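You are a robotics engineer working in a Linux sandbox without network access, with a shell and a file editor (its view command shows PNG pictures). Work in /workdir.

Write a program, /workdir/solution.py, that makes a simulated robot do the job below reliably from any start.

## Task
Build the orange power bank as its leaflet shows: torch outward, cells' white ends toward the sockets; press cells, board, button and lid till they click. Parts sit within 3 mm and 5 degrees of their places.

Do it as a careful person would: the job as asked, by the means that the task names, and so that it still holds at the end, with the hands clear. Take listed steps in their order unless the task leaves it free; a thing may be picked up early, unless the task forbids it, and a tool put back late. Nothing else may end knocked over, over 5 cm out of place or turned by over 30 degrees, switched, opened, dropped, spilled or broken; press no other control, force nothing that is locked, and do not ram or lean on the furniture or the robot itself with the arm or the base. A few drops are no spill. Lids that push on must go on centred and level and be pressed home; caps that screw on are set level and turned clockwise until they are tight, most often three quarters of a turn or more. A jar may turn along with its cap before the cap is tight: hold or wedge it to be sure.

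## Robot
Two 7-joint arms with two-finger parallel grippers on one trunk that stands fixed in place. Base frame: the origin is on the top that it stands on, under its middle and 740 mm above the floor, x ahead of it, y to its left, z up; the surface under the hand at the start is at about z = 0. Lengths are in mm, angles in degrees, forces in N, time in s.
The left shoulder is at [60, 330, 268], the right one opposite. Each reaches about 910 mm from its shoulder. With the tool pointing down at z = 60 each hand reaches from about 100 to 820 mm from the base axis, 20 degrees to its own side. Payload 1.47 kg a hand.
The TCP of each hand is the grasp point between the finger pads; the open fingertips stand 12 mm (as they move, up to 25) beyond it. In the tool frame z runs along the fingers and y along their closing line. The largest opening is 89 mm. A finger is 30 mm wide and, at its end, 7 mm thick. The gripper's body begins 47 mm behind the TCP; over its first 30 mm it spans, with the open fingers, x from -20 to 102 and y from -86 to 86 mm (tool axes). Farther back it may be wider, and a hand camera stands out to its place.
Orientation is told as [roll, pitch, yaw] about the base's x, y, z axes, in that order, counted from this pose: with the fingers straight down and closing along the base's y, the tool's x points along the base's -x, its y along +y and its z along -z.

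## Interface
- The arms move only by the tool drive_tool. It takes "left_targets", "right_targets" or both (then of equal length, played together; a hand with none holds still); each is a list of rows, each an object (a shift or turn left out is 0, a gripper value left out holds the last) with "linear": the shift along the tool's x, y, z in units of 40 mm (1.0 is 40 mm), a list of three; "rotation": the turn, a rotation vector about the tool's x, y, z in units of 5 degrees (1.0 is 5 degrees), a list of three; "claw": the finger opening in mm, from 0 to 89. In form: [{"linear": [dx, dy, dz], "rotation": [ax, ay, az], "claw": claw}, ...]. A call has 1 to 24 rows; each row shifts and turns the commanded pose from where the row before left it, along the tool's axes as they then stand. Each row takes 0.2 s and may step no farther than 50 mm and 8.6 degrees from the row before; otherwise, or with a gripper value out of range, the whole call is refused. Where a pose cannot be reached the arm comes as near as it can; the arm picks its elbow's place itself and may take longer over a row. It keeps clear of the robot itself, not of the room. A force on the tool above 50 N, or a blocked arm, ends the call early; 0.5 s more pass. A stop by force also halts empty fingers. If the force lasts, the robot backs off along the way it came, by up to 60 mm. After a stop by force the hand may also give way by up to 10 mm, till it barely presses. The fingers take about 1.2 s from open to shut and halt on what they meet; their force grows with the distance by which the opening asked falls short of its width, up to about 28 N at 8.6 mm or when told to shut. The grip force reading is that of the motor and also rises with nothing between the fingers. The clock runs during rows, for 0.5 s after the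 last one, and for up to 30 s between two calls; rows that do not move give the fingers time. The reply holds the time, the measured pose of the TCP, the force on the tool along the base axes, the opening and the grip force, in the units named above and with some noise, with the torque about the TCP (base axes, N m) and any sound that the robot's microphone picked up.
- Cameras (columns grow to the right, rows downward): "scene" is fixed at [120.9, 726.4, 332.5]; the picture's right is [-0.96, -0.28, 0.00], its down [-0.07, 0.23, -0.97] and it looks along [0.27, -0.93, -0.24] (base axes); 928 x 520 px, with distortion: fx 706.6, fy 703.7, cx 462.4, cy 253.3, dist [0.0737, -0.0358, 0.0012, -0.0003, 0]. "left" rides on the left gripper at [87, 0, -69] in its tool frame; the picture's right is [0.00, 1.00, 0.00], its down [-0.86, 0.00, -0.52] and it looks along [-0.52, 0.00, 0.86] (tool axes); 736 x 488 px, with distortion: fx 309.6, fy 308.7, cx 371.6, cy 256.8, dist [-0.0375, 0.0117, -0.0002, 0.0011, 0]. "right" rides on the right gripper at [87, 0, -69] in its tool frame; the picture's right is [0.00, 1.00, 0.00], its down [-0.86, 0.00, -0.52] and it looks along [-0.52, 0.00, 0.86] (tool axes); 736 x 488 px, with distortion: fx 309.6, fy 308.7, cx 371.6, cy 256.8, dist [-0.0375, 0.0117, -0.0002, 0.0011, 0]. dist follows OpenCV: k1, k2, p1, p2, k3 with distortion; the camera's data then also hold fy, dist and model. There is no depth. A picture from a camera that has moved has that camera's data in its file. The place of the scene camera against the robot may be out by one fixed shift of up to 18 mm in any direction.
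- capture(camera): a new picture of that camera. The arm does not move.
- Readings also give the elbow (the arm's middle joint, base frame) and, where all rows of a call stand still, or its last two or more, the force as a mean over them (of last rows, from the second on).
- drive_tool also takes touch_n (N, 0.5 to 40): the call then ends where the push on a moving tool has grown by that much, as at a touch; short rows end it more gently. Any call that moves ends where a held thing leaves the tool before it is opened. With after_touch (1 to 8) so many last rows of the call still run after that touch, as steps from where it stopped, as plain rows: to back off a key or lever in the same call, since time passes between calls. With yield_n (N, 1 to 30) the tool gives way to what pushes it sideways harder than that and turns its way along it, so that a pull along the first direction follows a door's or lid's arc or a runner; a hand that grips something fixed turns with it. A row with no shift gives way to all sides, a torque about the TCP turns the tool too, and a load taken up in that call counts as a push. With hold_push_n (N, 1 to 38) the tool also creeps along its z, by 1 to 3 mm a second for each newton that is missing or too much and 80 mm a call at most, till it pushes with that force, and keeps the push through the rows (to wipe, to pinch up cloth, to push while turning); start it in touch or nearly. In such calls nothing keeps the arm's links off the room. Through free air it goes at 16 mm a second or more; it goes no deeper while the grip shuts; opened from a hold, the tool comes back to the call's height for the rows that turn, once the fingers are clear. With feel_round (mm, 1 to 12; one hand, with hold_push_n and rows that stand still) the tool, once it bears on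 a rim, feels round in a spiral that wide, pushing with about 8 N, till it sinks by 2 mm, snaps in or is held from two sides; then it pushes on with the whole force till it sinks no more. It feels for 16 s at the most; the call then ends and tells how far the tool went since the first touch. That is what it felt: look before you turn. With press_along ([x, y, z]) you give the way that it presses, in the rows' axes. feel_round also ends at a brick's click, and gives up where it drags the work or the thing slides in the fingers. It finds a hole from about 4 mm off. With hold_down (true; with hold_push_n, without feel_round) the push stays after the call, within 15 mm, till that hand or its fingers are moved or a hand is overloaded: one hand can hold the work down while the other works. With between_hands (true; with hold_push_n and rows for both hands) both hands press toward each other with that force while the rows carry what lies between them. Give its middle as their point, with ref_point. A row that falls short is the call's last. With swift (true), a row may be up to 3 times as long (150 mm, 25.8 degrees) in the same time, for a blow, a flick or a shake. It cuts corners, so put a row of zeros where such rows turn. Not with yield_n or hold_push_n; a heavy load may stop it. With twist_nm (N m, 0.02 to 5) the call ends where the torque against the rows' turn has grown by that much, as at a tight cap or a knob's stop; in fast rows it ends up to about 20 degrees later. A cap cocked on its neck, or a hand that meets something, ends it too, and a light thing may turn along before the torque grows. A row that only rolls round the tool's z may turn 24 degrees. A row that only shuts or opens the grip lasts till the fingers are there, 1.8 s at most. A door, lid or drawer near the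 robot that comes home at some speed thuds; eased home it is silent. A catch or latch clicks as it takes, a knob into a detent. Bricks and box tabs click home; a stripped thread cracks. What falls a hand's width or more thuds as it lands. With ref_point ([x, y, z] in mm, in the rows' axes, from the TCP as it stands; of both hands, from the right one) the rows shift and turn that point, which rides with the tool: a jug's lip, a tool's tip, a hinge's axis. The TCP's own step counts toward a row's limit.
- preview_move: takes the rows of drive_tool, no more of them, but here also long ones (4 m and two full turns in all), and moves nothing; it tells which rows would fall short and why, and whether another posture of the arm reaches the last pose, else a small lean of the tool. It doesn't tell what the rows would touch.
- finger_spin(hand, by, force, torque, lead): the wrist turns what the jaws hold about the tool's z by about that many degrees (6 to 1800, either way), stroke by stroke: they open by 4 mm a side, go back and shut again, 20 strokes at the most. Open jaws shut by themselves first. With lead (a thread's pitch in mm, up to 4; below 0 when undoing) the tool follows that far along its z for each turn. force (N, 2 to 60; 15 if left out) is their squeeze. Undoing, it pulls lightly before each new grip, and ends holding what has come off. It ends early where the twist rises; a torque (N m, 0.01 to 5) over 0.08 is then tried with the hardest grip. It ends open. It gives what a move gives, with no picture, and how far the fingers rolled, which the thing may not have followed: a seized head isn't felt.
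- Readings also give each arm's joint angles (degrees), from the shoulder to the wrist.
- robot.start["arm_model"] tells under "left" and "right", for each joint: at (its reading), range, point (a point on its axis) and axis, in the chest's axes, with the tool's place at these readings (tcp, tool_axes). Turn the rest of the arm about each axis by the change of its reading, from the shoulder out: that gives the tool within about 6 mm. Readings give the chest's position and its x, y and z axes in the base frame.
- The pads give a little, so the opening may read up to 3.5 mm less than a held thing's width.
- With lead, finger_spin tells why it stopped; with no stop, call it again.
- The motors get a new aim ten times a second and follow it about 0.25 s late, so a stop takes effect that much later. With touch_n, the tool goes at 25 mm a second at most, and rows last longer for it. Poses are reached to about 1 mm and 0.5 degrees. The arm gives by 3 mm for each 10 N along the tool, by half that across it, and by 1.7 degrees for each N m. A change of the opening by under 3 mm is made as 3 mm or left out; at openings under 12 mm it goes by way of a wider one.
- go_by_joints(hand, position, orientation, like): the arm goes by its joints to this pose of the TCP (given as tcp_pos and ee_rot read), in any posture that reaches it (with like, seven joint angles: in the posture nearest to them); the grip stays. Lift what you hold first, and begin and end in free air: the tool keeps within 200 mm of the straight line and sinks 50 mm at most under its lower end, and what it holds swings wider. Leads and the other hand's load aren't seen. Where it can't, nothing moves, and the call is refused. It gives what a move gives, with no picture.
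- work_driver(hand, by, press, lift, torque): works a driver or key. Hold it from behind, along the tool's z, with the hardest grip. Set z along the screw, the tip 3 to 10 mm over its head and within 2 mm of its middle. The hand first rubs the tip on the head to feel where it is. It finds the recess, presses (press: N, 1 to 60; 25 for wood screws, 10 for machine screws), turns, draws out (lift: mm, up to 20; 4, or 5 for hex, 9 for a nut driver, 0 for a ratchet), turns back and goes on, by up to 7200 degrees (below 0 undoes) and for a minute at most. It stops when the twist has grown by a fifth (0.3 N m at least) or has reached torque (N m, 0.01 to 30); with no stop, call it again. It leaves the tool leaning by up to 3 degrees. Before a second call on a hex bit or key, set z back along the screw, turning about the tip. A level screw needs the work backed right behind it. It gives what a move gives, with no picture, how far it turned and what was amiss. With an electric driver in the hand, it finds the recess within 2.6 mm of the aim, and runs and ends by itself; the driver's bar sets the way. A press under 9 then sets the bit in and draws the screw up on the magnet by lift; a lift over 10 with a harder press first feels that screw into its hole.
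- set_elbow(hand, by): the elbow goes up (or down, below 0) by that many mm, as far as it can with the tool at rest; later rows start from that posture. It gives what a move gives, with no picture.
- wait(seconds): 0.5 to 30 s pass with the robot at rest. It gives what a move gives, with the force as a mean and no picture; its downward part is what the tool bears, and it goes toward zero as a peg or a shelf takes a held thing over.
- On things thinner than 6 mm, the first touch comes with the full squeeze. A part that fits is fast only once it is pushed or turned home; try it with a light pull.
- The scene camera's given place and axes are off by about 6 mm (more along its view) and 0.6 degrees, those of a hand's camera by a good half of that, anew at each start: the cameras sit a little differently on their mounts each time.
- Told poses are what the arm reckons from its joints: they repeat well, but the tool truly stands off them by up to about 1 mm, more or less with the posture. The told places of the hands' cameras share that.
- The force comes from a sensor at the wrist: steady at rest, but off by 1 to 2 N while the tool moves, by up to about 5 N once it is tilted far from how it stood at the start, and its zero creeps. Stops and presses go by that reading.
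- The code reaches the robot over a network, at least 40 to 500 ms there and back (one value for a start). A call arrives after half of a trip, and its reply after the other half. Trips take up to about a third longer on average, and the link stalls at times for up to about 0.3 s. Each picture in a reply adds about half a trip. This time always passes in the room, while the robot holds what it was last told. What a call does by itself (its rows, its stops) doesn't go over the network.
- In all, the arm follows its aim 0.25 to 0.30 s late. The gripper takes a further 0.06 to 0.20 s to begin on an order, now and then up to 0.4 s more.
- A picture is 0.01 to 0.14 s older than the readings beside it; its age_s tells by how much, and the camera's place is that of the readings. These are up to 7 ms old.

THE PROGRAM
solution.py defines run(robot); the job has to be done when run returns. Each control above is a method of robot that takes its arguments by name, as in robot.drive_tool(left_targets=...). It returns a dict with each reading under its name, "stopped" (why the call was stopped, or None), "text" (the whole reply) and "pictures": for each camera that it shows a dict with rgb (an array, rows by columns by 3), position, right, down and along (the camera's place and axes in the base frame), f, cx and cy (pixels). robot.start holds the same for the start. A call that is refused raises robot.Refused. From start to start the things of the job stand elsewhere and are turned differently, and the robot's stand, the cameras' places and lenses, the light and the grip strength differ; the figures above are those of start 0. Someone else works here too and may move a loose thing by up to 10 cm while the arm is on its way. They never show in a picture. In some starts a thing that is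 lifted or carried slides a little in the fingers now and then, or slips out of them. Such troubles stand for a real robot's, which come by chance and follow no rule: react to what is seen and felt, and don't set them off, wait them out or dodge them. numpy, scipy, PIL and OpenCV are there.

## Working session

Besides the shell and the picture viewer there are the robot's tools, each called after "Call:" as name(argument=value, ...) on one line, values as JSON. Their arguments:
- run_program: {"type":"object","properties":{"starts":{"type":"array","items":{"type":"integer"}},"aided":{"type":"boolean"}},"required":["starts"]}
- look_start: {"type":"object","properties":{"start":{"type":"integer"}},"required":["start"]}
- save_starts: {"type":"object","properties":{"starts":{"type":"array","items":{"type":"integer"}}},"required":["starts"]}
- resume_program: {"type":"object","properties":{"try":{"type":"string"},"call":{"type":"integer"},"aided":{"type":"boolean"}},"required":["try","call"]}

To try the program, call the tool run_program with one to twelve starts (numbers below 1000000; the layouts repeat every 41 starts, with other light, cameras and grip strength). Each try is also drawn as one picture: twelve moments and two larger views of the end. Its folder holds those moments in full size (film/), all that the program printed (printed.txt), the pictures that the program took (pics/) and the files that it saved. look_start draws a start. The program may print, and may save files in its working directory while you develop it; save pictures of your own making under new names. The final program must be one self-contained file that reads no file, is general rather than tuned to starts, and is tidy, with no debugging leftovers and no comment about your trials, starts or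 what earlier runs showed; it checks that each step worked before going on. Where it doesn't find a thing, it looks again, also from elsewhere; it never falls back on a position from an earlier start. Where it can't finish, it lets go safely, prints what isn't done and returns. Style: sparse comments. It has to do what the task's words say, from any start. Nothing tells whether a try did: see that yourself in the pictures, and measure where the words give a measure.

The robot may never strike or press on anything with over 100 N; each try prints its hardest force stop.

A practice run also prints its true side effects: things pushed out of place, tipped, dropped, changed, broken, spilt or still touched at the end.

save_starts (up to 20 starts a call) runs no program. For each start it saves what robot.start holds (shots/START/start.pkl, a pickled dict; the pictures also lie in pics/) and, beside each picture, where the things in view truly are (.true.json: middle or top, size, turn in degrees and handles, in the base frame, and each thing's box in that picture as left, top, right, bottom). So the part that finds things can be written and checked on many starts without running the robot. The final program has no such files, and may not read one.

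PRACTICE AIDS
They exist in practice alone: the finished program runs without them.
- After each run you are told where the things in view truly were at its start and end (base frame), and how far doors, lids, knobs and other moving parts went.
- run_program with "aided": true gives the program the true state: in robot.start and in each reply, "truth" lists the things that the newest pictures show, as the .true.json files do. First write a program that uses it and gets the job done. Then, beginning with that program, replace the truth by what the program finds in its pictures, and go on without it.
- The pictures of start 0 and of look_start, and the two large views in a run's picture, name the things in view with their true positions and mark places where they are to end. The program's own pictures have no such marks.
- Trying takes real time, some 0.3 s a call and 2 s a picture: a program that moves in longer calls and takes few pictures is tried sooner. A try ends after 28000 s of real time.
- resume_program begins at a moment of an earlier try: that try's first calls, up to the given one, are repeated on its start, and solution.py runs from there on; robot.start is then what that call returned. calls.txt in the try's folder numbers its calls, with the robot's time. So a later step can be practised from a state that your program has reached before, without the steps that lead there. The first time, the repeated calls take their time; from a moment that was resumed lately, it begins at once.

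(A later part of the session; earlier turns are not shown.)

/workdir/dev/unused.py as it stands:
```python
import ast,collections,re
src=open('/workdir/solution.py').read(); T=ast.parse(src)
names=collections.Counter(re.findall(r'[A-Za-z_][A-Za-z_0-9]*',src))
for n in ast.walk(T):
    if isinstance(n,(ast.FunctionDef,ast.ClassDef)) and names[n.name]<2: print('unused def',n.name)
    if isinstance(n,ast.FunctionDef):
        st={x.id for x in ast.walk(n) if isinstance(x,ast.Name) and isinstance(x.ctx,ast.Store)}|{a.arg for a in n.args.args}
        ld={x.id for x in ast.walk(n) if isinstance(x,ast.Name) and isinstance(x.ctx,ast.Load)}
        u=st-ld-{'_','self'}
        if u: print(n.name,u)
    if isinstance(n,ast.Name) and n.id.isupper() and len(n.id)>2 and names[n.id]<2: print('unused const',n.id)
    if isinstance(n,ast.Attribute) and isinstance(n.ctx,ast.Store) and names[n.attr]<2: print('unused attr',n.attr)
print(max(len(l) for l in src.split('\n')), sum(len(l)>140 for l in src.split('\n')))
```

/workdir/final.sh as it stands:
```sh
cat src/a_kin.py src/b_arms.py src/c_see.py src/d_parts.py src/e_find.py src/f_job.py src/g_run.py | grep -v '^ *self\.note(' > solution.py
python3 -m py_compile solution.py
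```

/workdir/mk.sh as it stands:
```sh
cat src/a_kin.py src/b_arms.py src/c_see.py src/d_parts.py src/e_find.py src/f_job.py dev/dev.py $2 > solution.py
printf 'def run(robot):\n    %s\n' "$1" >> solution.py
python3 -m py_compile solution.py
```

```bash
cd /workdir; cat src/b_arms.py src/g_run.py; sed -n 230,367p src/a_kin.py
```

```text
# ---------------------------------------------------------------- moving

def other(hand):
    return HANDS[hand == "left"]


class Arms:
    """Moves one hand at a time and keeps the newest readings."""

    def __init__(self, robot):
        self.robot, self.room = robot, None
        self.state = robot.start
        self.rng = np.random.default_rng(0)
        self.aim = {hand: self.pose(hand) for hand in HANDS}
        self.load = None
        self.clicks = 0

    def pose(self, hand):
        rot = Rotation.from_euler("xyz", self.state[hand + "_ee_rot"], degrees=True).as_matrix()
        return frame(self.state[hand + "_tcp_pos"], rot @ TOOL_DOWN)

    def joints(self, hand):
        return np.array(self.state[hand + "_joint angles"], float)

    def width(self, hand):
        return self.state[hand + "_width"]

    def force(self, hand):
        return np.array(self.state[hand + "_ft_force"], float)

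    def bulk(self, hand):
        return finger_balls(self.width(hand)) + (self.load.balls() if self.load and self.load.hand == hand else [])

    def read(self, reply):
        self.state = reply
        self.clicks += sum(line.count("snap") + line.count("click") for line in reply["text"].splitlines() if "heard" in line)
        if self.load and self.load.gone(self.width(self.load.hand), reply[self.load.hand + "_grasp_force"]):
            load, self.load = self.load, None
            self.aim[load.hand] = self.pose(load.hand)
            raise Slipped(load.thing.part, self.aim[load.hand] @ load.offset)

    def drive(self, hand, rows, **options):
        """Plays rows; returns why they were stopped, if they were."""
        for i in range(0, len(rows), 24):
            self.read(self.robot.drive_tool(**{hand + "_targets": rows[i:i + 24]}, **options))
            if self.state["stopped"]:
                self.aim[hand] = self.pose(hand)
                break
            for row in rows[i:i + 24]:
                self.aim[hand] = self.aim[hand] @ twist(np.r_[40 * np.array(row.get("linear", (0, 0, 0))),
                                                              5 * np.array(row.get("rotation", (0, 0, 0)))])
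        return self.state["stopped"]

    def rows(self, start, goal, stride):
        shift = goal[:3, 3] - start[:3, 3]
        turn = untwist(inv(start) @ goal)[3:]
        count = max(1, int(np.ceil(max(norm(shift) / stride, norm(turn) / 6))))
        axes = [start[:3, :3] @ twist(np.r_[0, 0, 0, turn * i / count])[:3, :3] for i in range(count)]
        return [{"linear": (shift @ R / count / 40).tolist(), "rotation": (turn / count / 5).tolist()} for R in axes]

    def line(self, hand, goal, stride=15.0, rest=0, **options):
        start = self.aim[hand]
        stopped = self.drive(hand, self.rows(start, goal, stride) + [{}] * rest, **options)
        if stopped and "row's line" in self.state["text"]:
            way = unit(goal[:3, 3] - start[:3, 3])
            self.aim[hand] = frame(way * (way @ (self.pose(hand) - start)[:3, 3])) @ start
        return stopped

    def open_line(self, hand, *goals):
        """Whether the arm can go straight to these poses in turn, clear of the room and of the robot."""
        Q, rows = self.joints(hand), []
        for start, goal in zip((self.aim[hand],) + goals, goals):
            step = untwist(inv(start) @ goal)
            for part in (0.34, 0.67, 1.0):
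                Q, ok = follow(hand, Q, start @ twist(part * step))
                if not ok[0] or self.room.clearance(hand, Q, self.joints(other(hand)), self.bulk(hand))[0] < 2:
                    return False
            rows += self.rows(start, goal, 15.0)
        return "short" not in self.robot.preview_move(**{hand + "_targets": rows[:24]})["text"]

    def stray(self, hand, goal):
        """How far the tool stands beside a goal, along the tool's x and y."""
        return (((self.pose(hand) - goal)[:3, 3] * [1, 1, 0]) @ goal[:3, :3])[:2]

    def rise(self, hand):
        """Lifts a low hand straight up into free air."""
        lack = 45 - lowest(hand, self.joints(hand), self.bulk(hand))[0]
        if lack > 12:
            self.line(hand, raised(self.aim[hand], lack), 6)

    def claw(self, hand, opening):
        if abs(self.width(hand) - opening) > 1.5:
            self.drive(hand, [{"claw": float(opening)}, {}, {}])

    def off(self, hand, q):
        """How far the forearm and the hand stand from where these joint angles would put them."""
        centres, _, links = body(hand, [self.joints(hand), q])
        return norm(centres[0] - centres[1])[links > 2].max()

    def travel(self, hand, goal):
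        """Goes to a set of joint angles through free air."""
        barred = []
        for _ in range(6):
            if self.off(hand, goal) < 4:
                return
            way = find_way(self.room, hand, self.joints(hand), goal, self.joints(other(hand)), self.bulk(hand), self.rng, barred)
            if way is None:
                break
            for a, b in zip(way, way[1:]):
                if not all(self.by_joints(hand, q) for q in in_stretches(hand, a, b)):
                    barred.append((a, b))
                    break
            else:
                return
        raise Barred("no clear way for the %s arm" % hand)

    def glide(self, hand, goal):
        """Goes to a nearby pose by the joints, since rows may swing the elbow. Tells whether it could."""
        Q, ok = follow(hand, self.joints(hand), goal)
        way = np.linspace(self.joints(hand), Q[0], 7)
        heights = lowest(hand, way, self.bulk(hand))
        return (ok[0] and Q[0, 3] > 20 and heights.min() > heights[0] - 6
                and self.room.clearance(hand, way[1:], self.joints(other(hand)), self.bulk(hand)).min() > 2
                and self.by_joints(hand, Q[0], 0))

    def by_joints(self, hand, q, splits=3):
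        T = tool_at(hand, q)
        angles = Rotation.from_matrix(T[:3, :3] @ TOOL_DOWN).as_euler("xyz", degrees=True)
        try:
            self.read(self.robot.go_by_joints(hand=hand, position=T[:3, 3].tolist(), orientation=angles.tolist(), like=q.tolist()))
        except self.robot.Refused:
            return splits > 0 and all(self.by_joints(hand, p, splits - 1) for p in ((self.joints(hand) + q) / 2, q))
        self.aim[hand] = self.pose(hand) if self.state["stopped"] else T
        return not self.state["stopped"] and (np.abs(self.joints(hand) - q).max() < 15 or self.off(hand, q) < 15)




def run(robot):
    builder = Builder(robot)
    try:
        builder.build()
        print("The power bank is built.")
    except (Trouble, np.linalg.LinAlgError, robot.Refused) as error:
        left = ["fit the " + kind for kind, _ in builder.todo] + ["settle the plates"]
        print("Not finished: %s. Still to do: %s." % (error, ", ".join(left)))
    builder.withdraw()
    return np.sqrt(np.maximum(square, 0)) - ra[:, None] - rb


class Room:
    """The bench as the arms have to mind it, placed by the far right corner of the work mat."""

    MAST = np.array([(0, 0, z, 20 + z / 60) for z in range(120, 900, 30)] + [(0, 0, 25, 52), (0, 0, 62, 42), (0, 0, 900, 100)]
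                    + [(x, y, 97, 15) for x in range(-100, 60, 26) for y in (-13, 13)], float)

    def __init__(self, corner):
        self.front, self.mat_right = corner
        self.wall = self.mat_right - 73
        self.left = self.mat_right + 690

    def clearance(self, hand, Q, other_q, extra=()):
        P, radii, links = body(hand, Q, extra)
        x, y, z = P[..., 0], P[..., 1], P[..., 2]
        leaflet = np.maximum(0.87 * (self.front + 14 - x) + 0.49 * z, z - 268)
        neighbours = np.maximum(self.left - y, z - 70)
        room = np.minimum.reduce([y - self.wall, leaflet, self.front + 230 - x, neighbours]) - radii - 14 * (links < 7)
        arm = (links > 1) & (np.arange(len(links)) < len(BALLS))
        worst = np.minimum(room[:, links > 1].min(1), (z - radii - 12 * (links < 7))[:, arm].min(1) - 10)
        other = HANDS[hand == "left"]
        fixed, fixed_radii = self.MAST[:, :3], self.MAST[:, 3]
        if other_q is not None:
            O, other_radii, _ = body(other, other_q, finger_balls(89))
            fixed, fixed_radii = np.vstack([fixed, O[0]]), np.r_[fixed_radii, other_radii]
        moving = links > 1
        radii = radii + 7 * (links < 7) * moving
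        worst = np.minimum(worst, gaps(P[:, moving], radii[moving], fixed, fixed_radii).min((1, 2)) - 2)
        near, far = links < 3, links > 4
        worst = np.minimum(worst, gaps(P[:, far], radii[far], P[:, near], radii[near]).min((1, 2)) - 3)
        near, far = (links == 3) | (links == 4), links == 7
        return np.minimum(worst, gaps(P[:, far], radii[far], P[:, near], radii[near]).min((1, 2)) + 7)


def strain(Q):
    """How awkward postures are: near limits, near singular, wrist turned over or elbow low."""
    edge = np.minimum(Q - LIMITS[:, 0], LIMITS[:, 1] - Q)
    return (2 * np.clip(14 - edge, 0, None).sum(-1) + 2 * np.clip(30 - np.abs(Q[..., 5]), 0, None)
            + 2 * np.clip(45 - Q[..., 3], 0, None) + 0.25 * np.abs(Q[..., 4]) + 0.05 * np.abs(Q[..., 2])
            + 0.5 * np.clip(np.abs(Q[..., 1]) - 60, 0, None))


def choose_posture(room, hand, poses, other_q, extra=(), near=None, step=2.0):
    """Best (cost, joint sets) for a chain of poses, the later ones reached by straight rows."""
    Q = postures(hand, poses[0], step)
    if not len(Q):
        return np.inf, None
    chain, cost, alive = [], np.zeros(len(Q)), np.ones(len(Q), bool)
    if near is not None:
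        cost += 0.12 * norm((Q - near) * JOINT_WEIGHT)
    for T in poses:
        if chain:
            Q, alive = follow(hand, Q, T)
        gap = room.clearance(hand, Q, other_q, extra)
        cost = cost + (strain(Q) + 0.06 * np.clip(45 - gap, 0, None) ** 2) / len(poses)
        alive &= (gap > 5) & (Q[:, 3] > 39)
        if not alive.any():
            return np.inf, None
        chain, cost, Q = [c[alive] for c in chain + [Q]], cost[alive], Q[alive]
    best = np.argmin(cost)
    return cost[best], [c[best] for c in chain]


def lowest(hand, Q, extra):
    centres, radii, links = body(hand, Q, extra)
    return (centres[..., 2] - radii)[:, links == 7].min(1)


def find_way(room, hand, start, goal, other_q, extra, rng, barred=()):
    """Joint sets from start to goal, with clear joint-straight stretches between them."""
    ends = np.array([start, goal])
    end_gap = room.clearance(hand, ends, other_q, extra)
    floor = min(34, lowest(hand, ends, extra).min() - 3)

    def price(i, j):
        a, b = nodes[i], nodes[j]
        if any(norm(a - p) < 3 and norm(b - q) < 3 for p, q in barred):
            return np.inf
        Q = np.linspace(a, b, 3 + int(norm((b - a) * JOINT_WEIGHT) / 2))
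        if lowest(hand, Q, extra).min() < floor:
            return np.inf
        away = norm((Q[:, None] - ends) * JOINT_WEIGHT)
        need = np.minimum(16, (end_gap - 2 + 0.25 * away).min(1))
        if (room.clearance(hand, Q, other_q, extra) < need).any():
            return np.inf
        return length[i, j] + 150 * max(0, forward(hand, Q)[0][7][:, 2, 2].max() + 0.9)

    nodes = list(ends)
    for spread in (0, 25, 45, 70, 100):
        if spread:
            for q in ends:
                for dz in (0.5 * spread, 2 * spread, 4 * spread):
                    lifted, ok = follow(hand, q, raised(tool_at(hand, q), dz))
                    nodes += list(lifted[ok])
            mix = rng.uniform(0, 1, (1500, 7)) * 0.4 + rng.uniform(-0.1, 0.7, (1500, 1))
            Q = np.clip(start + mix * (goal - start) + rng.normal(0, spread * 0.5, (1500, 7)), LIMITS[:, 0] + 4, LIMITS[:, 1] - 4)
            rots, origins = forward(hand, Q)
            ok = (origins[7][:, 2] > 100) & (origins[7][:, 2] < 750) & (origins[7][:, 0] > -420)
            Q = Q[ok][np.argsort(rots[7][ok, 2, 2] + rng.uniform(0, spread / 100, ok.sum()))][:300]
            nodes += list(Q[room.clearance(hand, Q, other_q, extra) > 25][:70])
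        N = np.array(nodes)
        length = norm((N[:, None] - N) * JOINT_WEIGHT) + 12
        done, heap, checks = {}, [(0.0, 0.0, 0, None, True)], 0
        while heap and 1 not in done and checks < 1500:
            _, cost, i, parent, checked = heapq.heappop(heap)
            if i in done:
                continue
            if not checked:
                checks += 1
                cost += price(parent, i) - length[parent, i]
                if np.isfinite(cost):
                    heapq.heappush(heap, (cost + 1.5 * length[i, 1] * (i != 1), cost, i, parent, True))
                continue
            done[i] = parent
            for j in range(len(N)):
                if j not in done:
                    total = cost + length[i, j]
                    heapq.heappush(heap, (total + 1.5 * length[j, 1] * (j != 1), total, j, i, False))
        if 1 in done:
            way, i = [], 1
            while i is not None:
                way.append(N[i])
                i = done[i]
            return way[::-1]
    return None


def in_stretches(hand, a, b):
    """Splits a joint-straight move until the tool keeps near a straight line, and tilts little, in each piece."""
    rots, origins = forward(hand, np.linspace(a, b, 13))
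    path, axes = origins[7], rots[7][:, :, 2]
    stray = norm(path - np.linspace(path[0], path[-1], 13)).max()
    if stray < 120 and path[:, 2].min() > min(path[0, 2], path[-1, 2]) - 25 and (axes @ axes[0]).min() > 0.8:
        return [b]
    return in_stretches(hand, a, (a + b) / 2) + in_stretches(hand, (a + b) / 2, b)
```

```bash
cd /workdir; sh final.sh; python3 dev/unused.py; grep -n "note\|truth\|open(" solution.py; head -20 solution.py; tail -15 solution.py
```

```text
unused def run
is_handy {'price'}
150 11
import collections
import contextlib
import copy
import functools
import heapq
import itertools

import cv2
import numpy as np
from scipy import ndimage
from scipy.spatial.transform import Rotation

HANDS = ("left", "right")
UP = np.array([0.0, 0.0, 1.0])
TOOL_DOWN = np.diag([-1.0, 1.0, -1.0])


class Trouble(Exception):
    """A step did not work out."""

        with contextlib.suppress(Trouble, self.robot.Refused):
            if self.room:
                self.rise(self.hand)
                self.travel(self.hand, PARKED[self.hand])


def run(robot):
    builder = Builder(robot)
    try:
        builder.build()
        print("The power bank is built.")
    except (Trouble, np.linalg.LinAlgError, robot.Refused) as error:
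        left = ["fit the " + kind for kind, _ in builder.todo] + ["settle the plates"]
        print("Not finished: %s. Still to do: %s." % (error, ", ".join(left)))
    builder.withdraw()
```

Call:
run_program(starts=[20,21,22,23,24])

```text
start 20: the program ran to its end; ended at 766 s after 569 calls; force stops 0; side effects: none; picture: runs/071_start20/film.png
truly, at the start (base frame, mm): orange bank shell middle [276.0, -30.0, 6.0], turned 1.0 degrees; white torch plate middle [258.0, -482.0, 15.0], turned -105.0 degrees; blue contact plate middle [248.0, -518.0, 15.0], turned -105.0 degrees; black socket plate middle [238.0, -555.0, 15.0], turned -105.0 degrees; grey foam pad middle [415.0, -559.0, 15.0], turned -97.0 degrees; grey foam pad middle [477.0, -567.0, 15.0], turned -97.0 degrees; green battery cell middle [70.0, -144.0, 9.0], turned 138.0 degrees; green battery cell middle [267.0, -207.0, 11.0], turned 88.0 degrees; green battery cell middle [460.0, -359.0, 9.0], turned 72.0 degrees; green battery cell middle [277.0, -345.0, 9.0], turned 166.0 degrees; red power board middle [343.0, -493.0, 17.0], turned -92.0 degrees; yellow push button middle [243.0, -394.0, 7.0], turned -77.0 degrees; orange bank lid middle [190.0, -296.0, 7.0], turned -90.0 degrees; grey plate rest middle [248.0, -518.0, 5.0], turned -105.0 degrees; power board rest middle [343.0, -492.0, 7.0], turned -92.0 degrees; white cell rest middle [305.0, -155.0, 3.0], turned -90.0 degrees
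truly, at the end (base frame, mm): orange bank shell middle [278.0, -25.0, 6.0], turned 1.0 degrees; red power board middle [350.0, -25.0, 14.0], turned 1.0 degrees; yellow push button middle [341.0, -25.0, 21.0], turned 134.0 degrees; orange bank lid middle [278.0, -25.0, 20.0], turned 0.0 degrees; red scrap tray middle [380.0, 405.0, 10.0], turned -90.0 degrees; purple back cover middle [325.0, 250.0, 35.0], turned -90.0 degrees; leaflet middle [619.0, 250.0, 133.0], turned -90.0 degrees; clamped phone middle [329.0, 250.0, 19.0], turned -90.0 degrees
The power bank is built.

start 21: the program ran to its end; ended at 895 s after 656 calls; force stops 0; side effects: none; picture: runs/071_start21/film.png
truly, at the start (base frame, mm): orange bank shell middle [234.0, -254.0, 6.0], turned 5.0 degrees; white torch plate middle [252.0, -428.0, 15.0], turned -85.0 degrees; blue contact plate middle [255.0, -466.0, 15.0], turned -85.0 degrees; black socket plate middle [258.0, -503.0, 15.0], turned -85.0 degrees; grey foam pad middle [417.0, -529.0, 15.0], turned -83.0 degrees; grey foam pad middle [479.0, -521.0, 15.0], turned -83.0 degrees; green battery cell middle [279.0, -353.0, 9.0], turned -49.0 degrees; green battery cell middle [134.0, -424.0, 9.0], turned -108.0 degrees; green battery cell middle [428.0, -133.0, 9.0], turned -143.0 degrees; green battery cell middle [471.0, -448.0, 9.0], turned -8.0 degrees; red power board middle [339.0, -532.0, 17.0], turned -88.0 degrees; yellow push button middle [77.0, -507.0, 7.0], turned 94.0 degrees; orange bank lid middle [400.0, -318.0, 7.0], turned -101.0 degrees; leaflet middle [619.0, 250.0, 133.0], turned -90.0 degrees; grey plate rest middle [255.0, -466.0, 5.0], turned -85.0 degrees; power board rest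 middle [339.0, -532.0, 7.0], turned -88.0 degrees
truly, at the end (base frame, mm): orange bank shell middle [258.0, -252.0, 6.0], turned -10.0 degrees; white torch plate middle [170.0, -237.0, 14.0], turned -10.0 degrees; black socket plate middle [348.0, -267.0, 14.0], turned -10.0 degrees; yellow push button middle [320.0, -263.0, 21.0], turned -149.0 degrees; orange bank lid middle [258.0, -252.0, 20.0], turned -10.0 degrees; leaflet middle [619.0, 250.0, 133.0], turned -90.0 degrees
The power bank is built.

start 22: the program ran to its end; ended at 799 s after 572 calls; force stops 0; side effects: none; picture: runs/071_start22/film.png
truly, at the start (base frame, mm): orange bank shell middle [327.0, -132.0, 6.0], turned -81.0 degrees; white torch plate middle [220.0, -208.0, 15.0], turned -72.0 degrees; blue contact plate middle [232.0, -244.0, 15.0], turned -72.0 degrees; black socket plate middle [244.0, -280.0, 15.0], turned -72.0 degrees; grey foam pad middle [341.0, -377.0, 15.0], turned -80.0 degrees; grey foam pad middle [402.0, -366.0, 15.0], turned -80.0 degrees; green battery cell middle [185.0, -12.0, 13.0], turned -122.0 degrees; green battery cell middle [344.0, 95.0, 9.0], turned -96.0 degrees; green battery cell middle [105.0, 105.0, 9.0], turned -161.0 degrees; green battery cell middle [224.0, -111.0, 9.0], turned 121.0 degrees; red power board middle [355.0, -278.0, 17.0], turned -81.0 degrees; yellow push button middle [422.0, -257.0, 7.0], turned -155.0 degrees; orange bank lid middle [437.0, -73.0, 7.0], turned -96.0 degrees; foam pad rest middle [372.0, -371.0, 7.0], turned -80.0 degrees; power board rest middle [355.0, -278.0, 7.0], turned -81.0 degrees; leaflet middle [622.0, -147.0, 133.0], turned -90.0 degrees
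truly, at the end (base frame, mm): orange bank shell middle [330.0, -135.0, 6.0], turned -81.0 degrees; yellow push button middle [339.0, -197.0, 21.0], turned -122.0 degrees; orange bank lid middle [330.0, -135.0, 20.0], turned -81.0 degrees; purple back cover middle [325.0, 450.0, 35.0], turned -90.0 degrees; leaflet middle [619.0, 450.0, 133.0], turned -90.0 degrees; clamped phone middle [329.0, 450.0, 19.0], turned -90.0 degrees; red scrap tray middle [380.0, 605.0, 10.0], turned -90.0 degrees; port board rest middle [265.0, 585.0, 7.0], turned -90.0 degrees
The power bank is built.

start 23: the program ran to its end; ended at 1059 s after 537 calls; force stops 0; side effects: none; picture: runs/071_start23/film.png
truly, at the start (base frame, mm): orange bank shell middle [60.0, -164.0, 6.0], turned 110.0 degrees; white torch plate middle [272.0, -307.0, 15.0], turned -110.0 degrees; blue contact plate middle [259.0, -343.0, 15.0], turned -110.0 degrees; black socket plate middle [247.0, -379.0, 15.0], turned -110.0 degrees; grey foam pad middle [415.0, -373.0, 15.0], turned -88.0 degrees; grey foam pad middle [477.0, -371.0, 15.0], turned -88.0 degrees; green battery cell middle [279.0, -153.0, 9.0], turned -83.0 degrees; green battery cell middle [488.0, -148.0, 9.0], turned 86.0 degrees; green battery cell middle [430.0, 8.0, 9.0], turned 171.0 degrees; green battery cell middle [366.0, -206.0, 9.0], turned -18.0 degrees; red power board middle [364.0, -276.0, 17.0], turned -70.0 degrees; orange bank lid middle [472.0, -497.0, 7.0], turned 0.0 degrees; foam pad rest middle [446.0, -372.0, 7.0], turned -88.0 degrees; grey plate rest middle [259.0, -343.0, 5.0], turned -110.0 degrees; power board rest middle [364.0, -276.0, 7.0], turned -70.0 degrees; leaflet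 middle [619.0, -230.0, 133.0], turned -90.0 degrees
truly, at the end (base frame, mm): orange bank shell middle [55.0, -163.0, 6.0], turned 170.0 degrees; white torch plate middle [144.0, -179.0, 14.0], turned 170.0 degrees; blue contact plate middle [72.0, -166.0, 14.0], turned 170.0 degrees; black socket plate middle [-34.0, -147.0, 14.0], turned 170.0 degrees; grey foam pad middle [477.0, -371.0, 15.0], turned -88.0 degrees; green battery cell middle [109.0, -161.0, 12.0], turned 170.0 degrees; green battery cell middle [38.0, -149.0, 12.0], turned 170.0 degrees; green battery cell middle [105.0, -183.0, 12.0], turned 170.0 degrees; green battery cell middle [34.0, -171.0, 12.0], turned 170.0 degrees; red power board middle [-15.0, -151.0, 14.0], turned 170.0 degrees; yellow push button middle [-7.0, -152.0, 21.0], turned -15.0 degrees; orange bank lid middle [472.0, -497.0, 7.0], turned 0.0 degrees; white cell rest middle [305.0, -55.0, 3.0], turned -90.0 degrees; grey plate rest middle [259.0, -343.0, 5.0], turned -110.0 degrees; leaflet middle [619.0, 350.0, 133.0], turned -90.0 degrees; power board rest middle [364.0, -276.0, 7.0], turned -70.0 degrees
Not finished: no clear way for the right arm. Still to do: fit the pad, fit the pad, fit the lid, settle the plates.

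start 24: the program ran to its end; ended at 766 s after 537 calls; force stops 0; side effects: none; picture: runs/071_start24/film.png
truly, at the start (base frame, mm): orange bank shell middle [333.0, -113.0, 6.0], turned -97.0 degrees; white torch plate middle [151.0, -130.0, 15.0], turned -98.0 degrees; blue contact plate middle [146.0, -168.0, 15.0], turned -98.0 degrees; black socket plate middle [140.0, -206.0, 15.0], turned -98.0 degrees; grey foam pad middle [424.0, -288.0, 15.0], turned -93.0 degrees; grey foam pad middle [486.0, -291.0, 15.0], turned -93.0 degrees; green battery cell middle [436.0, 154.0, 9.0], turned 179.0 degrees; green battery cell middle [237.0, -114.0, 9.0], turned 3.0 degrees; green battery cell middle [479.0, -47.0, 9.0], turned 112.0 degrees; green battery cell middle [155.0, 49.0, 9.0], turned -176.0 degrees; red power board middle [335.0, -260.0, 17.0], turned -69.0 degrees; yellow push button middle [443.0, -377.0, 7.0], turned -174.0 degrees; orange bank lid middle [415.0, -120.0, 7.0], turned -90.0 degrees; white cell rest middle [305.0, 45.0, 3.0], turned -90.0 degrees; foam pad rest middle [455.0, -290.0, 7.0], turned -93.0 degrees; leaflet middle [624.0, -113.0, 133.0], turned -90.0 degrees
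truly, at the end (base frame, mm): orange bank shell middle [330.0, -116.0, 6.0], turned -98.0 degrees; white torch plate middle [342.0, -26.0, 14.0], turned -98.0 degrees; blue contact plate middle [332.0, -100.0, 14.0], turned -98.0 degrees; black socket plate middle [318.0, -206.0, 14.0], turned -98.0 degrees; grey foam pad middle [337.0, -63.0, 23.0], turned -98.0 degrees; grey foam pad middle [328.0, -136.0, 23.0], turned -98.0 degrees; green battery cell middle [348.0, -65.0, 12.0], turned -98.0 degrees; green battery cell middle [326.0, -62.0, 12.0], turned -98.0 degrees; green battery cell middle [339.0, -136.0, 12.0], turned -98.0 degrees; green battery cell middle [317.0, -133.0, 12.0], turned -98.0 degrees; red power board middle [320.0, -186.0, 14.0], turned -98.0 degrees; yellow push button middle [322.0, -178.0, 21.0], turned 22.0 degrees; orange bank lid middle [330.0, -116.0, 20.0], turned -98.0 degrees; purple back cover middle [325.0, 450.0, 35.0], turned -90.0 degrees; leaflet middle [619.0, 450.0, 133.0], turned -90.0 degrees; clamped phone middle [329.0, 450.0, 19.0], turned -90.0 degrees
The power bank is built.
```

```bash
cd /workdir; ls runs/071_start23 runs/071_start23/pics | head -30; tail -30 runs/071_start23/calls.txt | cut -c1-260; cat runs/071_start23/printed.txt
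```

```text
runs/071_start23:
calls.txt
film
film.png
pics
printed.txt
solution.py

runs/071_start23/pics:
000_left.json
000_left.png
000_right.json
000_right.png
000_scene.json
000_scene.png
002_left.json
002_left.png
004_right.json
004_right.png
011_left.json
011_left.png
014_left.json
014_left.png
018_left.json
018_left.png
021_left.json
021_left.png
026_left.json
026_left.png
031_left.json
505 865.0 s preview_move
506 865.9 s drive_tool
507 867.1 s wait
508 867.4 s capture
509 869.1 s drive_tool
510 870.4 s wait
511 870.6 s capture
512 872.7 s drive_tool
513 874.5 s drive_tool
514 876.0 s drive_tool
515 877.5 s drive_tool
516 878.7 s drive_tool
517 880.8 s drive_tool
518 882.1 s wait
519 882.3 s capture
520 882.8 s preview_move
521 885.1 s drive_tool
522 886.1 s drive_tool
523 887.4 s drive_tool
524 890.1 s drive_tool
525 891.4 s drive_tool
526 892.8 s drive_tool
527 894.1 s drive_tool
528 895.6 s drive_tool
529 899.9 s drive_tool
530 932.1 s drive_tool
531 963.8 s drive_tool
532 995.4 s drive_tool
533 1027.1 s drive_tool
534 1059.0 s drive_tool
Not finished: no clear way for the right arm. Still to do: fit the pad, fit the pad, fit the lid, settle the plates.
```

View /workdir/runs/071_start23/film.png

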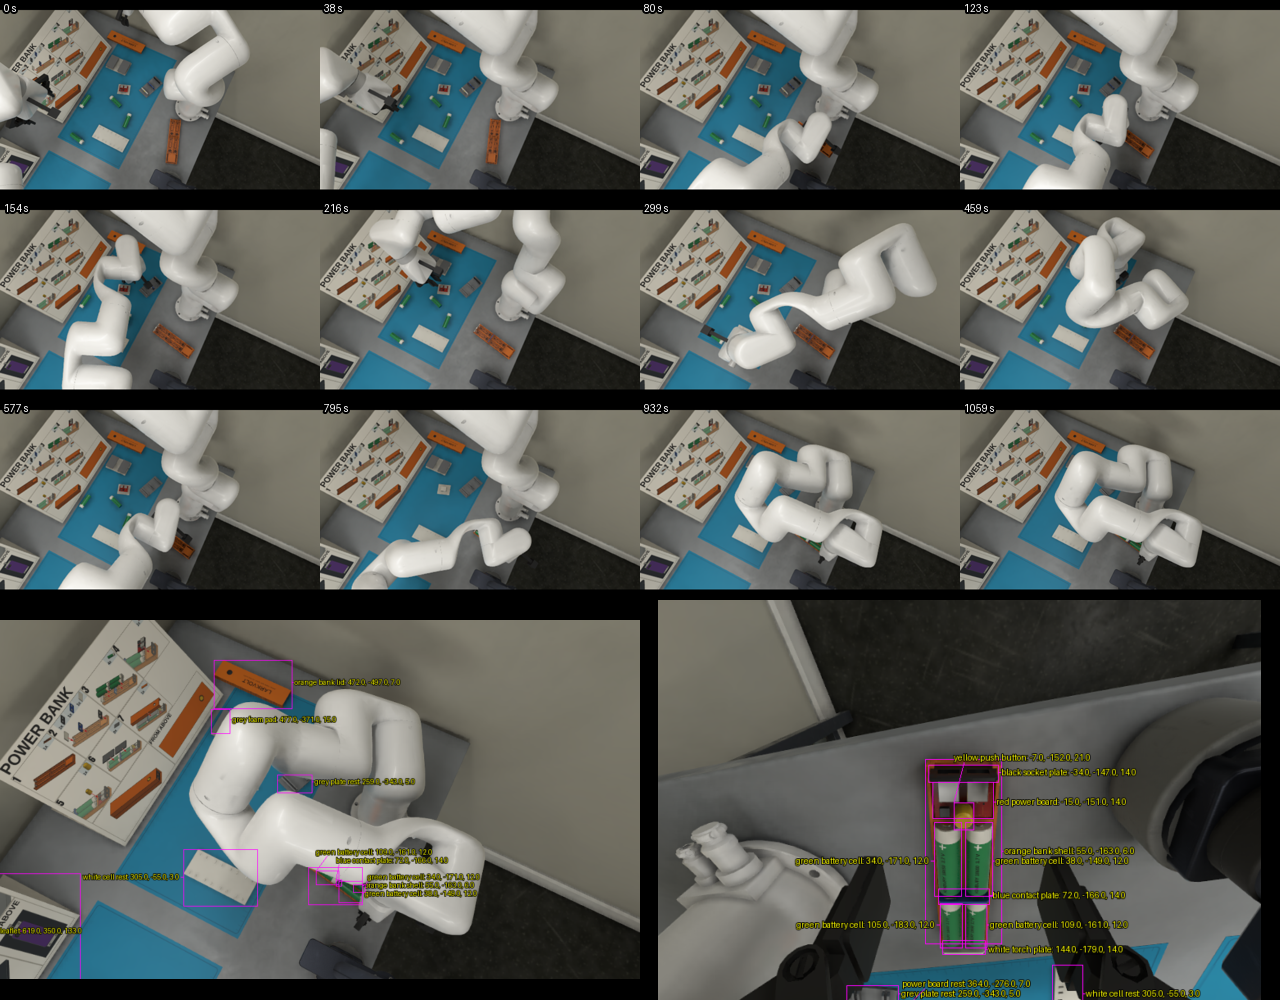

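```bash
cd /workdir; cat dev/dev.py; ls runs/071_start23/pics | tail -8; cat runs/071_start23/pics/519_right.json; sed -n 20,230p src/a_kin.py
```

```text
import pickle, time, traceback
np.set_printoptions(precision=2,suppress=True,linewidth=200)
SKIP=('head pan','left_','right_','clock','chest','left joints','right joints','hardest','stops so','taken')
class Spy:
    def __init__(s,r): s.r=r; s.start=r.start; s.Refused=r.Refused; s.n=0; s.out=open('log.txt','w'); s.truth=r.start.get('truth',[])
    def __getattr__(s,n):
        f=getattr(s.r,n)
        def g(**k):
            try: o=f(**k)
            except s.Refused as e:
                s.out.write(f'REFUSED {n} {k} {e}\n'); raise
            s.n+=1
            if n=='capture': s.truth=o.get('truth',[])
            h=k.get('hand') or ('left' if 'left_targets' in k else 'right' if 'right_targets' in k else None)
            extra=[l for l in o['text'].split('\n') if not l.startswith(SKIP)]
            line=f"#{s.n} {n} {h} {({a:b for a,b in k.items() if 'targets' not in a and a not in ('hand','position','orientation','like')})}"
            if h and 'clock' in o and n!='preview_move': line+=f" t={o['clock']} p={o[h+'_tcp_pos']} r={o[h+'_ee_rot']} F={o[h+'_ft_force']} M={o[h+'_moment']} w={o[h+'_width']} g={o[h+'_grasp_force']} q={o[h+'_joint angles']}"
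            if 'like' in k: line+=f" dq={np.abs(np.array(k['like'])-o[h+'_joint angles']).max():.1f} like={np.round(k['like'],1).tolist()}"
            line+=f' {extra}' if extra else ''
            s.out.write(line+'\n'); s.out.flush()
            odd=[e for e in extra if not any(w in e for w in ('as much as was asked','every row is in reach','heard: snap'))]
            if odd and n!='capture': s.out.write(f'ODD #{s.n} {n} {h} {odd}\n')
            return o
        return g
NAMES={'bank shell':'shell','bank lid':'lid','torch plate':'torch plate','contact plate':'contact plate','socket plate':'socket plate','battery cell':'cell','red power board':'board','push button':'button','grey foam pad':'pad','cell rest':'cell rest','plate rest':'plate rest','board rest':'board rest','pad rest':'pad rest'}
def true_things(truth):
    out=[]
    for t in truth:
        k=[v for n,v in NAMES.items() if n in t['name']]
        if k: out.append((Thing(k[0],flat(*t['centre'][:2],t['centre'][2]+.25 if k[0]=='cell' else t['foot_top_z'][0],t['yaw'])),t['tilt']))
    return out
class Dev(Builder):
    def __init__(s,robot):
        super().__init__(Spy(robot)); s.meta={}; s.t0=time.time(); Chart.note=lambda c,*a:s.note(*a)
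    def say(s,*a):
        s.robot.out.write('>> #%d '%s.robot.n+' '.join(str(x) for x in a)+'\n'); s.robot.out.flush()
    tilts={}; verbose=False
    def watch(s,reply):
        T=reply.get('truth',[]); sh=[t for t in T if 'bank shell' in t['name']]
        if not sh: return
        S=flat(*sh[0]['centre'][:2],0,sh[0]['yaw']); out=''
        for kind,x in list(SLOTS.items())+[('bank lid',0)]:
            for t in T:
                if kind in t['name']:
                    p=apply(inv(S@flat(x,0)),t['centre']); out+=' %s %+.1f %+.1f z%d t%d'%(kind.split()[kind=='bank lid'][:2],p[0],p[1],p[2],t['tilt'])
                    if kind in SLOTS and norm(p[:2])<6 and p[2]<16 and abs(t['tilt']-s.tilts.get(kind,0))>2:
                        s.tilts[kind]=t['tilt']; s.say('TILT',kind,t['tilt'],'x%+.1f'%p[0],'step',len(s.fitted),'shell tilt',sh[0]['tilt'])
        if s.verbose or len(s.fitted)>=11: s.say('TRUE',sh[0]['centre'],sh[0]['tilt'],out)
    def read(s,reply):
        load=s.load; s.watch(reply)
        try: super().read(reply)
        finally:
            if load:
                tool=s.pose(load.hand); T=[t for t in reply.get('truth',[]) if any(n in t['name'] and v==load.thing.part for n,v in NAMES.items())]
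                if T:
                    t=min(T,key=lambda t:norm(np.array(t['centre'])-tool[:3,3])); v=np.r_[apply(inv(tool),t['centre']),0*t['tilt']]
                    if not hasattr(load,'v'): load.v=v
                    if norm(v-load.v)>2.1 and norm((v-load.v)[:3])<40: s.say('SLIDE',load.thing.kind,v-load.v,'w',s.width(load.hand)); load.v=v
    def look(s,hand):
        sh=super().look(hand); sh.n=s.robot.n
        s.meta[s.robot.n]=dict(room=(s.room.front,s.room.mat_right) if s.room else (511,-420),hand=hand,tcp=s.pose(hand)[:3,3],opening=s.width(hand),mount=s.mount.get(hand),truth=s.robot.truth,
            things=[(t.kind,t.pose) for t in (s.around() if s.shell else [])],load=s.load and (s.load.thing.kind,s.load.offset),fits=[])
        return sh
    def note(s,what,kind,a=None,b=None,c=None):
        if what in('find','confirm','hunt'): s.robot.out.write('   %s %s %.2f %.2f %s\n'%(what,kind,a,b,c[:3,3])); return
        if what=='plan':
            s.say(what,kind,*((a.hand,'cost %.0f price %.0f'%(a.cost,a.grasp.price),a.thing.pose[:2,3],'lift',a.put.lift) if a.hand else ('none',))); return
        if not isinstance(a,np.ndarray): s.say(what,kind,*[np.round(x,2) if isinstance(x,float) else x for x in (a,b,c) if x is not None]); return
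        tr=''
        if what in('sight','shell','load','check','pads'):
            s.meta[max(s.meta)]['fits'].append((what,kind or 'shell',a,b))
            T=[t for t in true_things(s.robot.truth) if t[0].kind==(FALLEN[kind].part if kind in FALLEN else kind or 'shell')]
            if T:
                t,tilt=min(T,key=lambda t:norm(t[0].pose[:3,3]-b[:3,3])); tr='| true-fit %s %.0f tilt %s'%((t.pose[:3,3]-b[:3,3]).round(1),wrap(yaw_of(t.pose)-yaw_of(b)),tilt)
        s.say(what,kind,untwist(inv(a)@b),np.round(c,2) if isinstance(c,float) else c,tr)
    until=None
    def advance(s,trouble):
        if s.until and len(s.fitted)>=s.until: raise Trouble('until')
        if not trouble and s.shell and s.todo:
            pickle.dump((s.mount,s.hand,[[(t.kind,t.pose) for t in L] for L in (s.loose,s.rests.values(),s.fitted,[s.shell])],(s.room.front,s.room.mat_right)),open('state%d.pkl'%len(s.fitted),'wb'))
            s.say('==== STEP',len(s.fitted),s.todo[0][0],'real %.0fs'%(time.time()-s.t0))
        super().advance(trouble)
    drops=()
    def take(s,plan):
        super().take(plan); i=len(s.fitted)
        if i in s.drops and plan.thing.kind!='shell':
            s.drops=[d for d in s.drops if d!=i]; h=plan.hand; u=s.dice.uniform()
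            if u<0.3: s.line(h,raised(s.aim[h],-s.dice.uniform(0,15))); how='pick'
            else:
                q0=s.joints(h); way=find_way(s.room,h,q0,plan.put.posture,s.joints(other(h)),s.bulk(h),s.dice); f=min(1,(u-0.3)/0.6)*(len(way)-1); k=min(int(f),len(way)-2)
                s.travel(h,way[k]+(f-k)*(way[k+1]-way[k])); how='way %.2f'%(f/(len(way)-1))
            load,s.load=s.load,None; s.drive(h,[{'claw':plan.grasp.width+5},{},{},{},{}]); P=s.pose(h)
            T=[t for t in s.state.get('truth',[]) if any(n in t['name'] and v==load.thing.part for n,v in NAMES.items())]
            t=min(T,key=lambda t:norm(np.array(t['centre'])-P[:3,3]),default=None)
            s.say('DROP',load.thing.kind,how,P[:3,3].round(),t and (t['centre'],t['tilt']))
            raise Slipped(load.thing.part,P@load.offset)
    def restore(s,f):
        s.mount,s.hand,L,c=pickle.loads(bytes.fromhex(EMBEDS[min(EMBEDS,key=lambda t:min(norm(np.array(t)-s.state[h+'_tcp_pos']) for h in HANDS))] if 'EMBEDS' in globals() else EMBED)); s.loose,s.rests,s.fitted,(s.shell,)=[[Thing(*t) for t in l] for l in L]; s.room=Room(c); s.rests={t.kind:t for t in s.rests}
        s.todo=[st for st in STEPS if not any(t.kind==st[0] and norm((t.pose-st[1])[:3,3])<1 for t in s.fitted)]; s.stale=False
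    def final(s):
        T=s.state.get('truth',[]); sh=[t for t in T if 'bank shell' in t['name']]
        if not sh: return 'no truth'
        S=flat(*sh[0]['centre'][:2],0,sh[0]['yaw']); out=[]
        for kind,seat in STEPS:
            c=[t for t in T if any(n in t['name'] and v==kind for n,v in NAMES.items()) and norm(apply(inv(S@seat),t['centre'])[:2])<10]
            out.append(kind[:2]+(' %.1f/%.0f'%(norm(apply(inv(S@seat),c[0]['centre'])[:2]),max(abs(wrap(c[0]['yaw']-sh[0]['yaw'],{'pad':180,'button':1,'contact plate':180,'socket plate':180}.get(kind,360))),c[0]['tilt']*(kind!='cell'))) if c else ' ?'))
        return ' '.join(out)
    def finish(s):
        pickle.dump(s.meta,open('meta.pkl','wb'))
def attempt(B,state=None,drops=(),seed=0,until=None):
    B.drops=drops; B.dice=np.random.default_rng(seed+int(abs(B.state['left_tcp_pos'][0]*10)))
    try:
        if state: B.restore(state)
        B.until=until
        B.build()
        print('DONE',B.final())
    except Trouble as e: print('TROUBLE',e)
    except Exception: print(traceback.format_exc()[-900:])
    finally: B.withdraw(); B.finish()
def from_meta(B):
    m=pickle.loads(bytes.fromhex(EMBED)); h=m['hand']; B.mount[h]=m['mount']; B.hand=h; B.room=Room(m['room'])
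    things=[Thing(*t) for t in m['things']]; i=[t.kind for t in things].index('shell'); B.shell=things[i]
    for w,k,a,b in m['fits']:
        if w=='shell': B.shell.pose=level(b)
    B.fitted=[Thing(*s) for s in STEPS[:len(things)-i-1]]; B.loose=[t for t in things[:i] if 'rest' not in t.kind and t.kind not in('mast','arm base')]; B.rests={t.kind:t for t in things[:i] if 'rest' in t.kind}
    if m['load']:
        k,off=m['load']; B.load=Load(h,Thing(k,B.pose(h)@off),min(grasps_of(k),key=lambda g:norm(untwist(g.pose@off))),off,B.width(h))
    return h
def extra(B): return [l for l in B.state['text'].split('\n') if not l.startswith(SKIP)]
546_right.json
546_right.png
558_right.json
558_right.png
561_right.json
561_right.png
570_right.json
570_right.png


class Barred(Trouble):
    """The arm cannot get there in the way that was planned."""


class Missing(Trouble):
    """Things are not where they were last seen."""


class Stuck(Trouble):
    """The part does not go in as it is held."""


class Slipped(Trouble):
    """What the hand held has left it."""

    def __init__(self, part, pose):
        super().__init__("the %s slipped out of the fingers" % part)
        self.part, self.pose = part, pose


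# ---------------------------------------------------------------- geometry

def turn_about(axis, degrees):
    a = np.radians(degrees)
    i, j = (axis + 1) % 3, (axis + 2) % 3
    out = np.zeros(np.shape(a) + (3, 3))
    out[..., axis, axis] = 1
    out[..., i, i] = out[..., j, j] = np.cos(a)
    out[..., j, i] = np.sin(a)
    out[..., i, j] = -np.sin(a)
    return out


def frame(pos=(0, 0, 0), rot=None):
    out = np.eye(4)
    out[:3, 3] = pos
    if rot is not None:
        out[:3, :3] = rot
    return out


def flat(x, y, z=0.0, yaw=0.0):
    return frame((x, y, z), turn_about(2, yaw))


def down(x, y, z, yaw=0.0):
    return frame((x, y, z), turn_about(2, yaw) @ TOOL_DOWN)


def twist(v):
    return frame(v[:3], Rotation.from_rotvec(v[3:], degrees=True).as_matrix())


def untwist(T):
    return np.r_[T[:3, 3], Rotation.from_matrix(T[:3, :3]).as_rotvec(degrees=True)]


def inv(T):
    return frame(-T[:3, :3].T @ T[:3, 3], T[:3, :3].T)


def apply(T, points):
    return np.asarray(points, float) @ T[:3, :3].T + T[:3, 3]


def raised(T, dz):
    return frame((0, 0, dz)) @ T


def yaw_of(T):
    return np.degrees(np.arctan2(T[1, 0], T[0, 0]))


def tilt_of(T):
    return np.degrees(np.arccos(np.clip(T[2, 2], -1, 1)))


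def wrap(degrees, period=360.0):
    return (degrees + period / 2) % period - period / 2


def norm(v):
    return np.linalg.norm(v, axis=-1)


def unit(v):
    return v / (norm(v)[..., None] + 1e-12)


# ---------------------------------------------------------------- arm model

LIMITS = np.array([[-175, 175], [-116, 118], [-175, 175], [-3, 181], [-175, 175], [-95, 178], [-175, 175]], float)
SHOULDER = {"left": np.array([60.0, 330, 268]), "right": np.array([60.0, -330, 268])}
SIGNS = {"left": np.array([-1.0, 1, -1, 1, -1, 1, -1]), "right": np.ones(7)}
UPPER, FORE, WRIST = np.array([52.5, 0, 293]), np.array([-77.5, 0, 342.5]), np.array([-76, 0, 246.8])
FLANGE = np.diag([-1.0, -1.0, 1.0])
JOINT_WEIGHT = np.array([1.0, 1.0, 0.7, 0.7, 0.5, 0.5, 0.25])
PARKED = {"left": np.array([-25.0, -15, 0, 115, 0, 80, -100]), "right": np.array([85.0, 14, -90, 48, 0, 100, -90])}

# Capsules (link, end, end, radius) of the right arm; the left one is its mirror image.
CAPSULES = [
    (0, (0, 0, -240), (0, 0, -130), 60), (0, (0, 0, -100), (0, 0, -90), 54), (1, (0, 0, -60), (0, 0, -5), 46), (1, (0, -5, 0), (0, 80, 0), 47),
    (2, (0, 82, 0), (0, 82, 110), 46), (2, (0, 60, 112), (0, 0, 112), 47), (2, (0, 0, 140), (0, 0, 170), 44),
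    (3, (0, 0, 190), (30, 15, 260), 42), (3, (52, 15, 293), (52, -85, 293), 45),
    (4, (0, -85, 0), (-77, -85, 70), 43), (4, (-77, -60, 70), (-77, 0, 70), 42), (4, (-77, 0, 100), (-77, 0, 170), 40),
    (5, (0, 0, -150), (0, -55, -80), 36), (5, (0, -62, -50), (0, -62, 0), 36),
    (6, (0, -40, 0), (0, 15, 0), 38), (6, (-25, 0, 5), (-76, 0, -5), 41), (6, (-76, 0, 20), (-76, 0, 90), 40),
    (7, (0, -22, -125), (0, -22, -85), 35), (7, (0, 22, -125), (0, 22, -85), 35), (7, (0, -48, -75), (0, 48, -75), 22),
    (7, (87, 0, -72), (87, 0, -72), 21), (7, (40, 0, -112), (70, 0, -88), 10), (7, (-42, 0, -115), (-42, 0, -115), 24)]


def _balls():
    rows = []
    for link, a, b, radius in CAPSULES:
        count = 1 + int(np.ceil(norm(np.subtract(b, a)) / 32))
        rows += [(link, *p, radius) for p in np.linspace(a, b, count)]
    return np.array(rows)


BALLS = _balls()


def forward(hand, q):
    """Each link's rotation and origin; the last are the tool's."""
    a = np.asarray(q, float) * SIGNS[hand]
    rots = [np.broadcast_to(np.eye(3), a.shape[:-1] + (3, 3))]
    for i in range(7):
        rots.append(rots[-1] @ turn_about(1 if i % 2 else 2, a[..., i]))
    rots[7] = rots[7] @ FLANGE
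    shoulder = np.broadcast_to(SHOULDER[hand], a.shape[:-1] + (3,))
    elbow = shoulder + rots[3] @ UPPER
    wrist = elbow + rots[4] @ FORE
    return rots, [shoulder] * 4 + [elbow, wrist, wrist, wrist + rots[6] @ WRIST]


def tool_at(hand, q):
    rots, origins = forward(hand, q)
    return frame(origins[7], rots[7])


def postures(hand, T, step=2.0):
    """All joint sets that give the tool pose T, sampled along the last joint."""
    a7 = np.arange(-172, 172.1, step)
    R6 = T[:3, :3] @ FLANGE @ turn_about(2, -a7)
    reach = T[:3, 3] - R6 @ WRIST - SHOULDER[hand]
    c = (norm(reach) ** 2 - UPPER @ UPPER - FORE @ FORE) / (2 * norm(UPPER) * norm(FORE))
    ok = np.abs(c) < 1
    a7, R6, n = a7[ok], R6[ok], unit(reach[ok])
    a4 = np.degrees(np.arccos(c[ok]) + np.arctan2(UPPER[0], UPPER[2]) - np.arctan2(FORE[0], FORE[2]))
    bend = turn_about(1, a4)
    v = unit(UPPER + bend @ FORE)
    y = np.broadcast_to([0, 1.0, 0], v.shape)
    w = np.cross(v, y)
    k = (R6[:, :, 1] * n).sum(1)
    e1 = R6[:, :, 1] - k[:, None] * n
    cos = -(bend[:, :, 2] * v).sum(1) * k / ((bend[:, :, 2] * w).sum(1) * (norm(e1) + 1e-9))
    e1 = unit(e1)
    found = []
    for side in (1, -1):
        swivel = cos[:, None] * e1 + side * np.sqrt(np.clip(1 - cos ** 2, 0, 1))[:, None] * np.cross(n, e1)
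        R3 = np.stack([n, np.cross(swivel, n), swivel], 2) @ np.stack([v, y, w], 1)
        M = np.swapaxes(R3 @ bend, 1, 2) @ R6
        a5, a6 = np.degrees([np.arctan2(-M[:, 0, 1], M[:, 1, 1]), np.arctan2(-M[:, 2, 0], M[:, 2, 2])])
        for s in (1, -1):
            a1, a2, a3 = np.degrees([np.arctan2(s * R3[:, 1, 2], s * R3[:, 0, 2]), s * np.arccos(np.clip(R3[:, 2, 2], -1, 1)),
                                     np.arctan2(s * R3[:, 2, 1], -s * R3[:, 2, 0])])
            found.append(np.stack([a1, a2, a3, a4, a5, a6, a7], 1)[np.abs(cos) < 1] * SIGNS[hand])
    Q = np.vstack(found)
    return Q[((Q > LIMITS[:, 0] + 2) & (Q < LIMITS[:, 1] - 2)).all(1)]


def follow(hand, Q, T):
    """Joint sets after the least joint motion from Q to the tool pose T, and whether each got there."""
    Q = np.array(Q, float, ndmin=2)
    for _ in range(12):
        rots, origins = forward(hand, Q)
        miss = np.c_[T[:3, 3] - origins[7],
                     200 * Rotation.from_matrix(T[:3, :3] @ np.swapaxes(rots[7], 1, 2)).as_rotvec()]
        if norm(miss).max() < 0.05:
            break
        axes = np.stack([rots[i + 1][:, :, 1 if i % 2 else 2] * SIGNS[hand][i] for i in range(7)], 1)
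        levers = origins[7][:, None] - np.stack(origins[1:], 1)
        J = np.concatenate([np.cross(axes, levers), 200 * axes], 2)
        stride = miss * np.minimum(1, 50 / (norm(miss) + 1e-9))[:, None]
        Q += np.degrees(J @ np.linalg.solve(np.swapaxes(J, 1, 2) @ J + 25 * np.eye(6), stride[..., None]))[..., 0]
    return Q, (norm(miss) < 1) & ((Q > LIMITS[:, 0] + 1.5) & (Q < LIMITS[:, 1] - 1.5)).all(1)


def body(hand, Q, extra=()):
    """Centres of the arm's balls, their radii and links; extra balls (x, y, z, r) ride on the tool."""
    rots, origins = forward(hand, np.array(Q, float, ndmin=2))
    balls = BALLS * [1, 1, 1 if hand == "right" else -1, 1, 1]
    if len(extra):
        balls = np.vstack([balls, np.c_[np.full(len(extra), 7), extra]])
    links = balls[:, 0].astype(int)
    centres = np.concatenate([origins[i][:, None] + balls[links == i, 1:4] @ np.swapaxes(rots[i], 1, 2)
                              for i in range(8)], 1)
    return centres, balls[:, 4], links


def finger_balls(opening):
    half = opening / 2
    balls = ((0, half + 22, -55, 20), (0, half + 10, -25, 17), (0, half + 4, -2, 12), (-9, half + 2, 17, 7), (9, half + 2, 17, 7))
    return [(x, s * y, z, r) for s in (-1, 1) for x, y, z, r in balls]


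def gaps(a, ra, b, rb):
    square = (a ** 2).sum(-1)[..., :, None] + (b ** 2).sum(-1)[..., None, :] - 2 * a @ np.swapaxes(b, -1, -2)
    return np.sqrt(np.maximum(square, 0)) - ra[:, None] - rbcat: runs/071_start23/pics/519_right.json: No such file or directory
```

```bash
cd /workdir; cp solution.py dev/final_071.py; sh mk.sh 'B=Dev(robot); print({k:v for k,v in robot.start.items() if "joint" in k or "tcp" in k or "rot" in k or "width" in k})'
```

```text
(no output)
```

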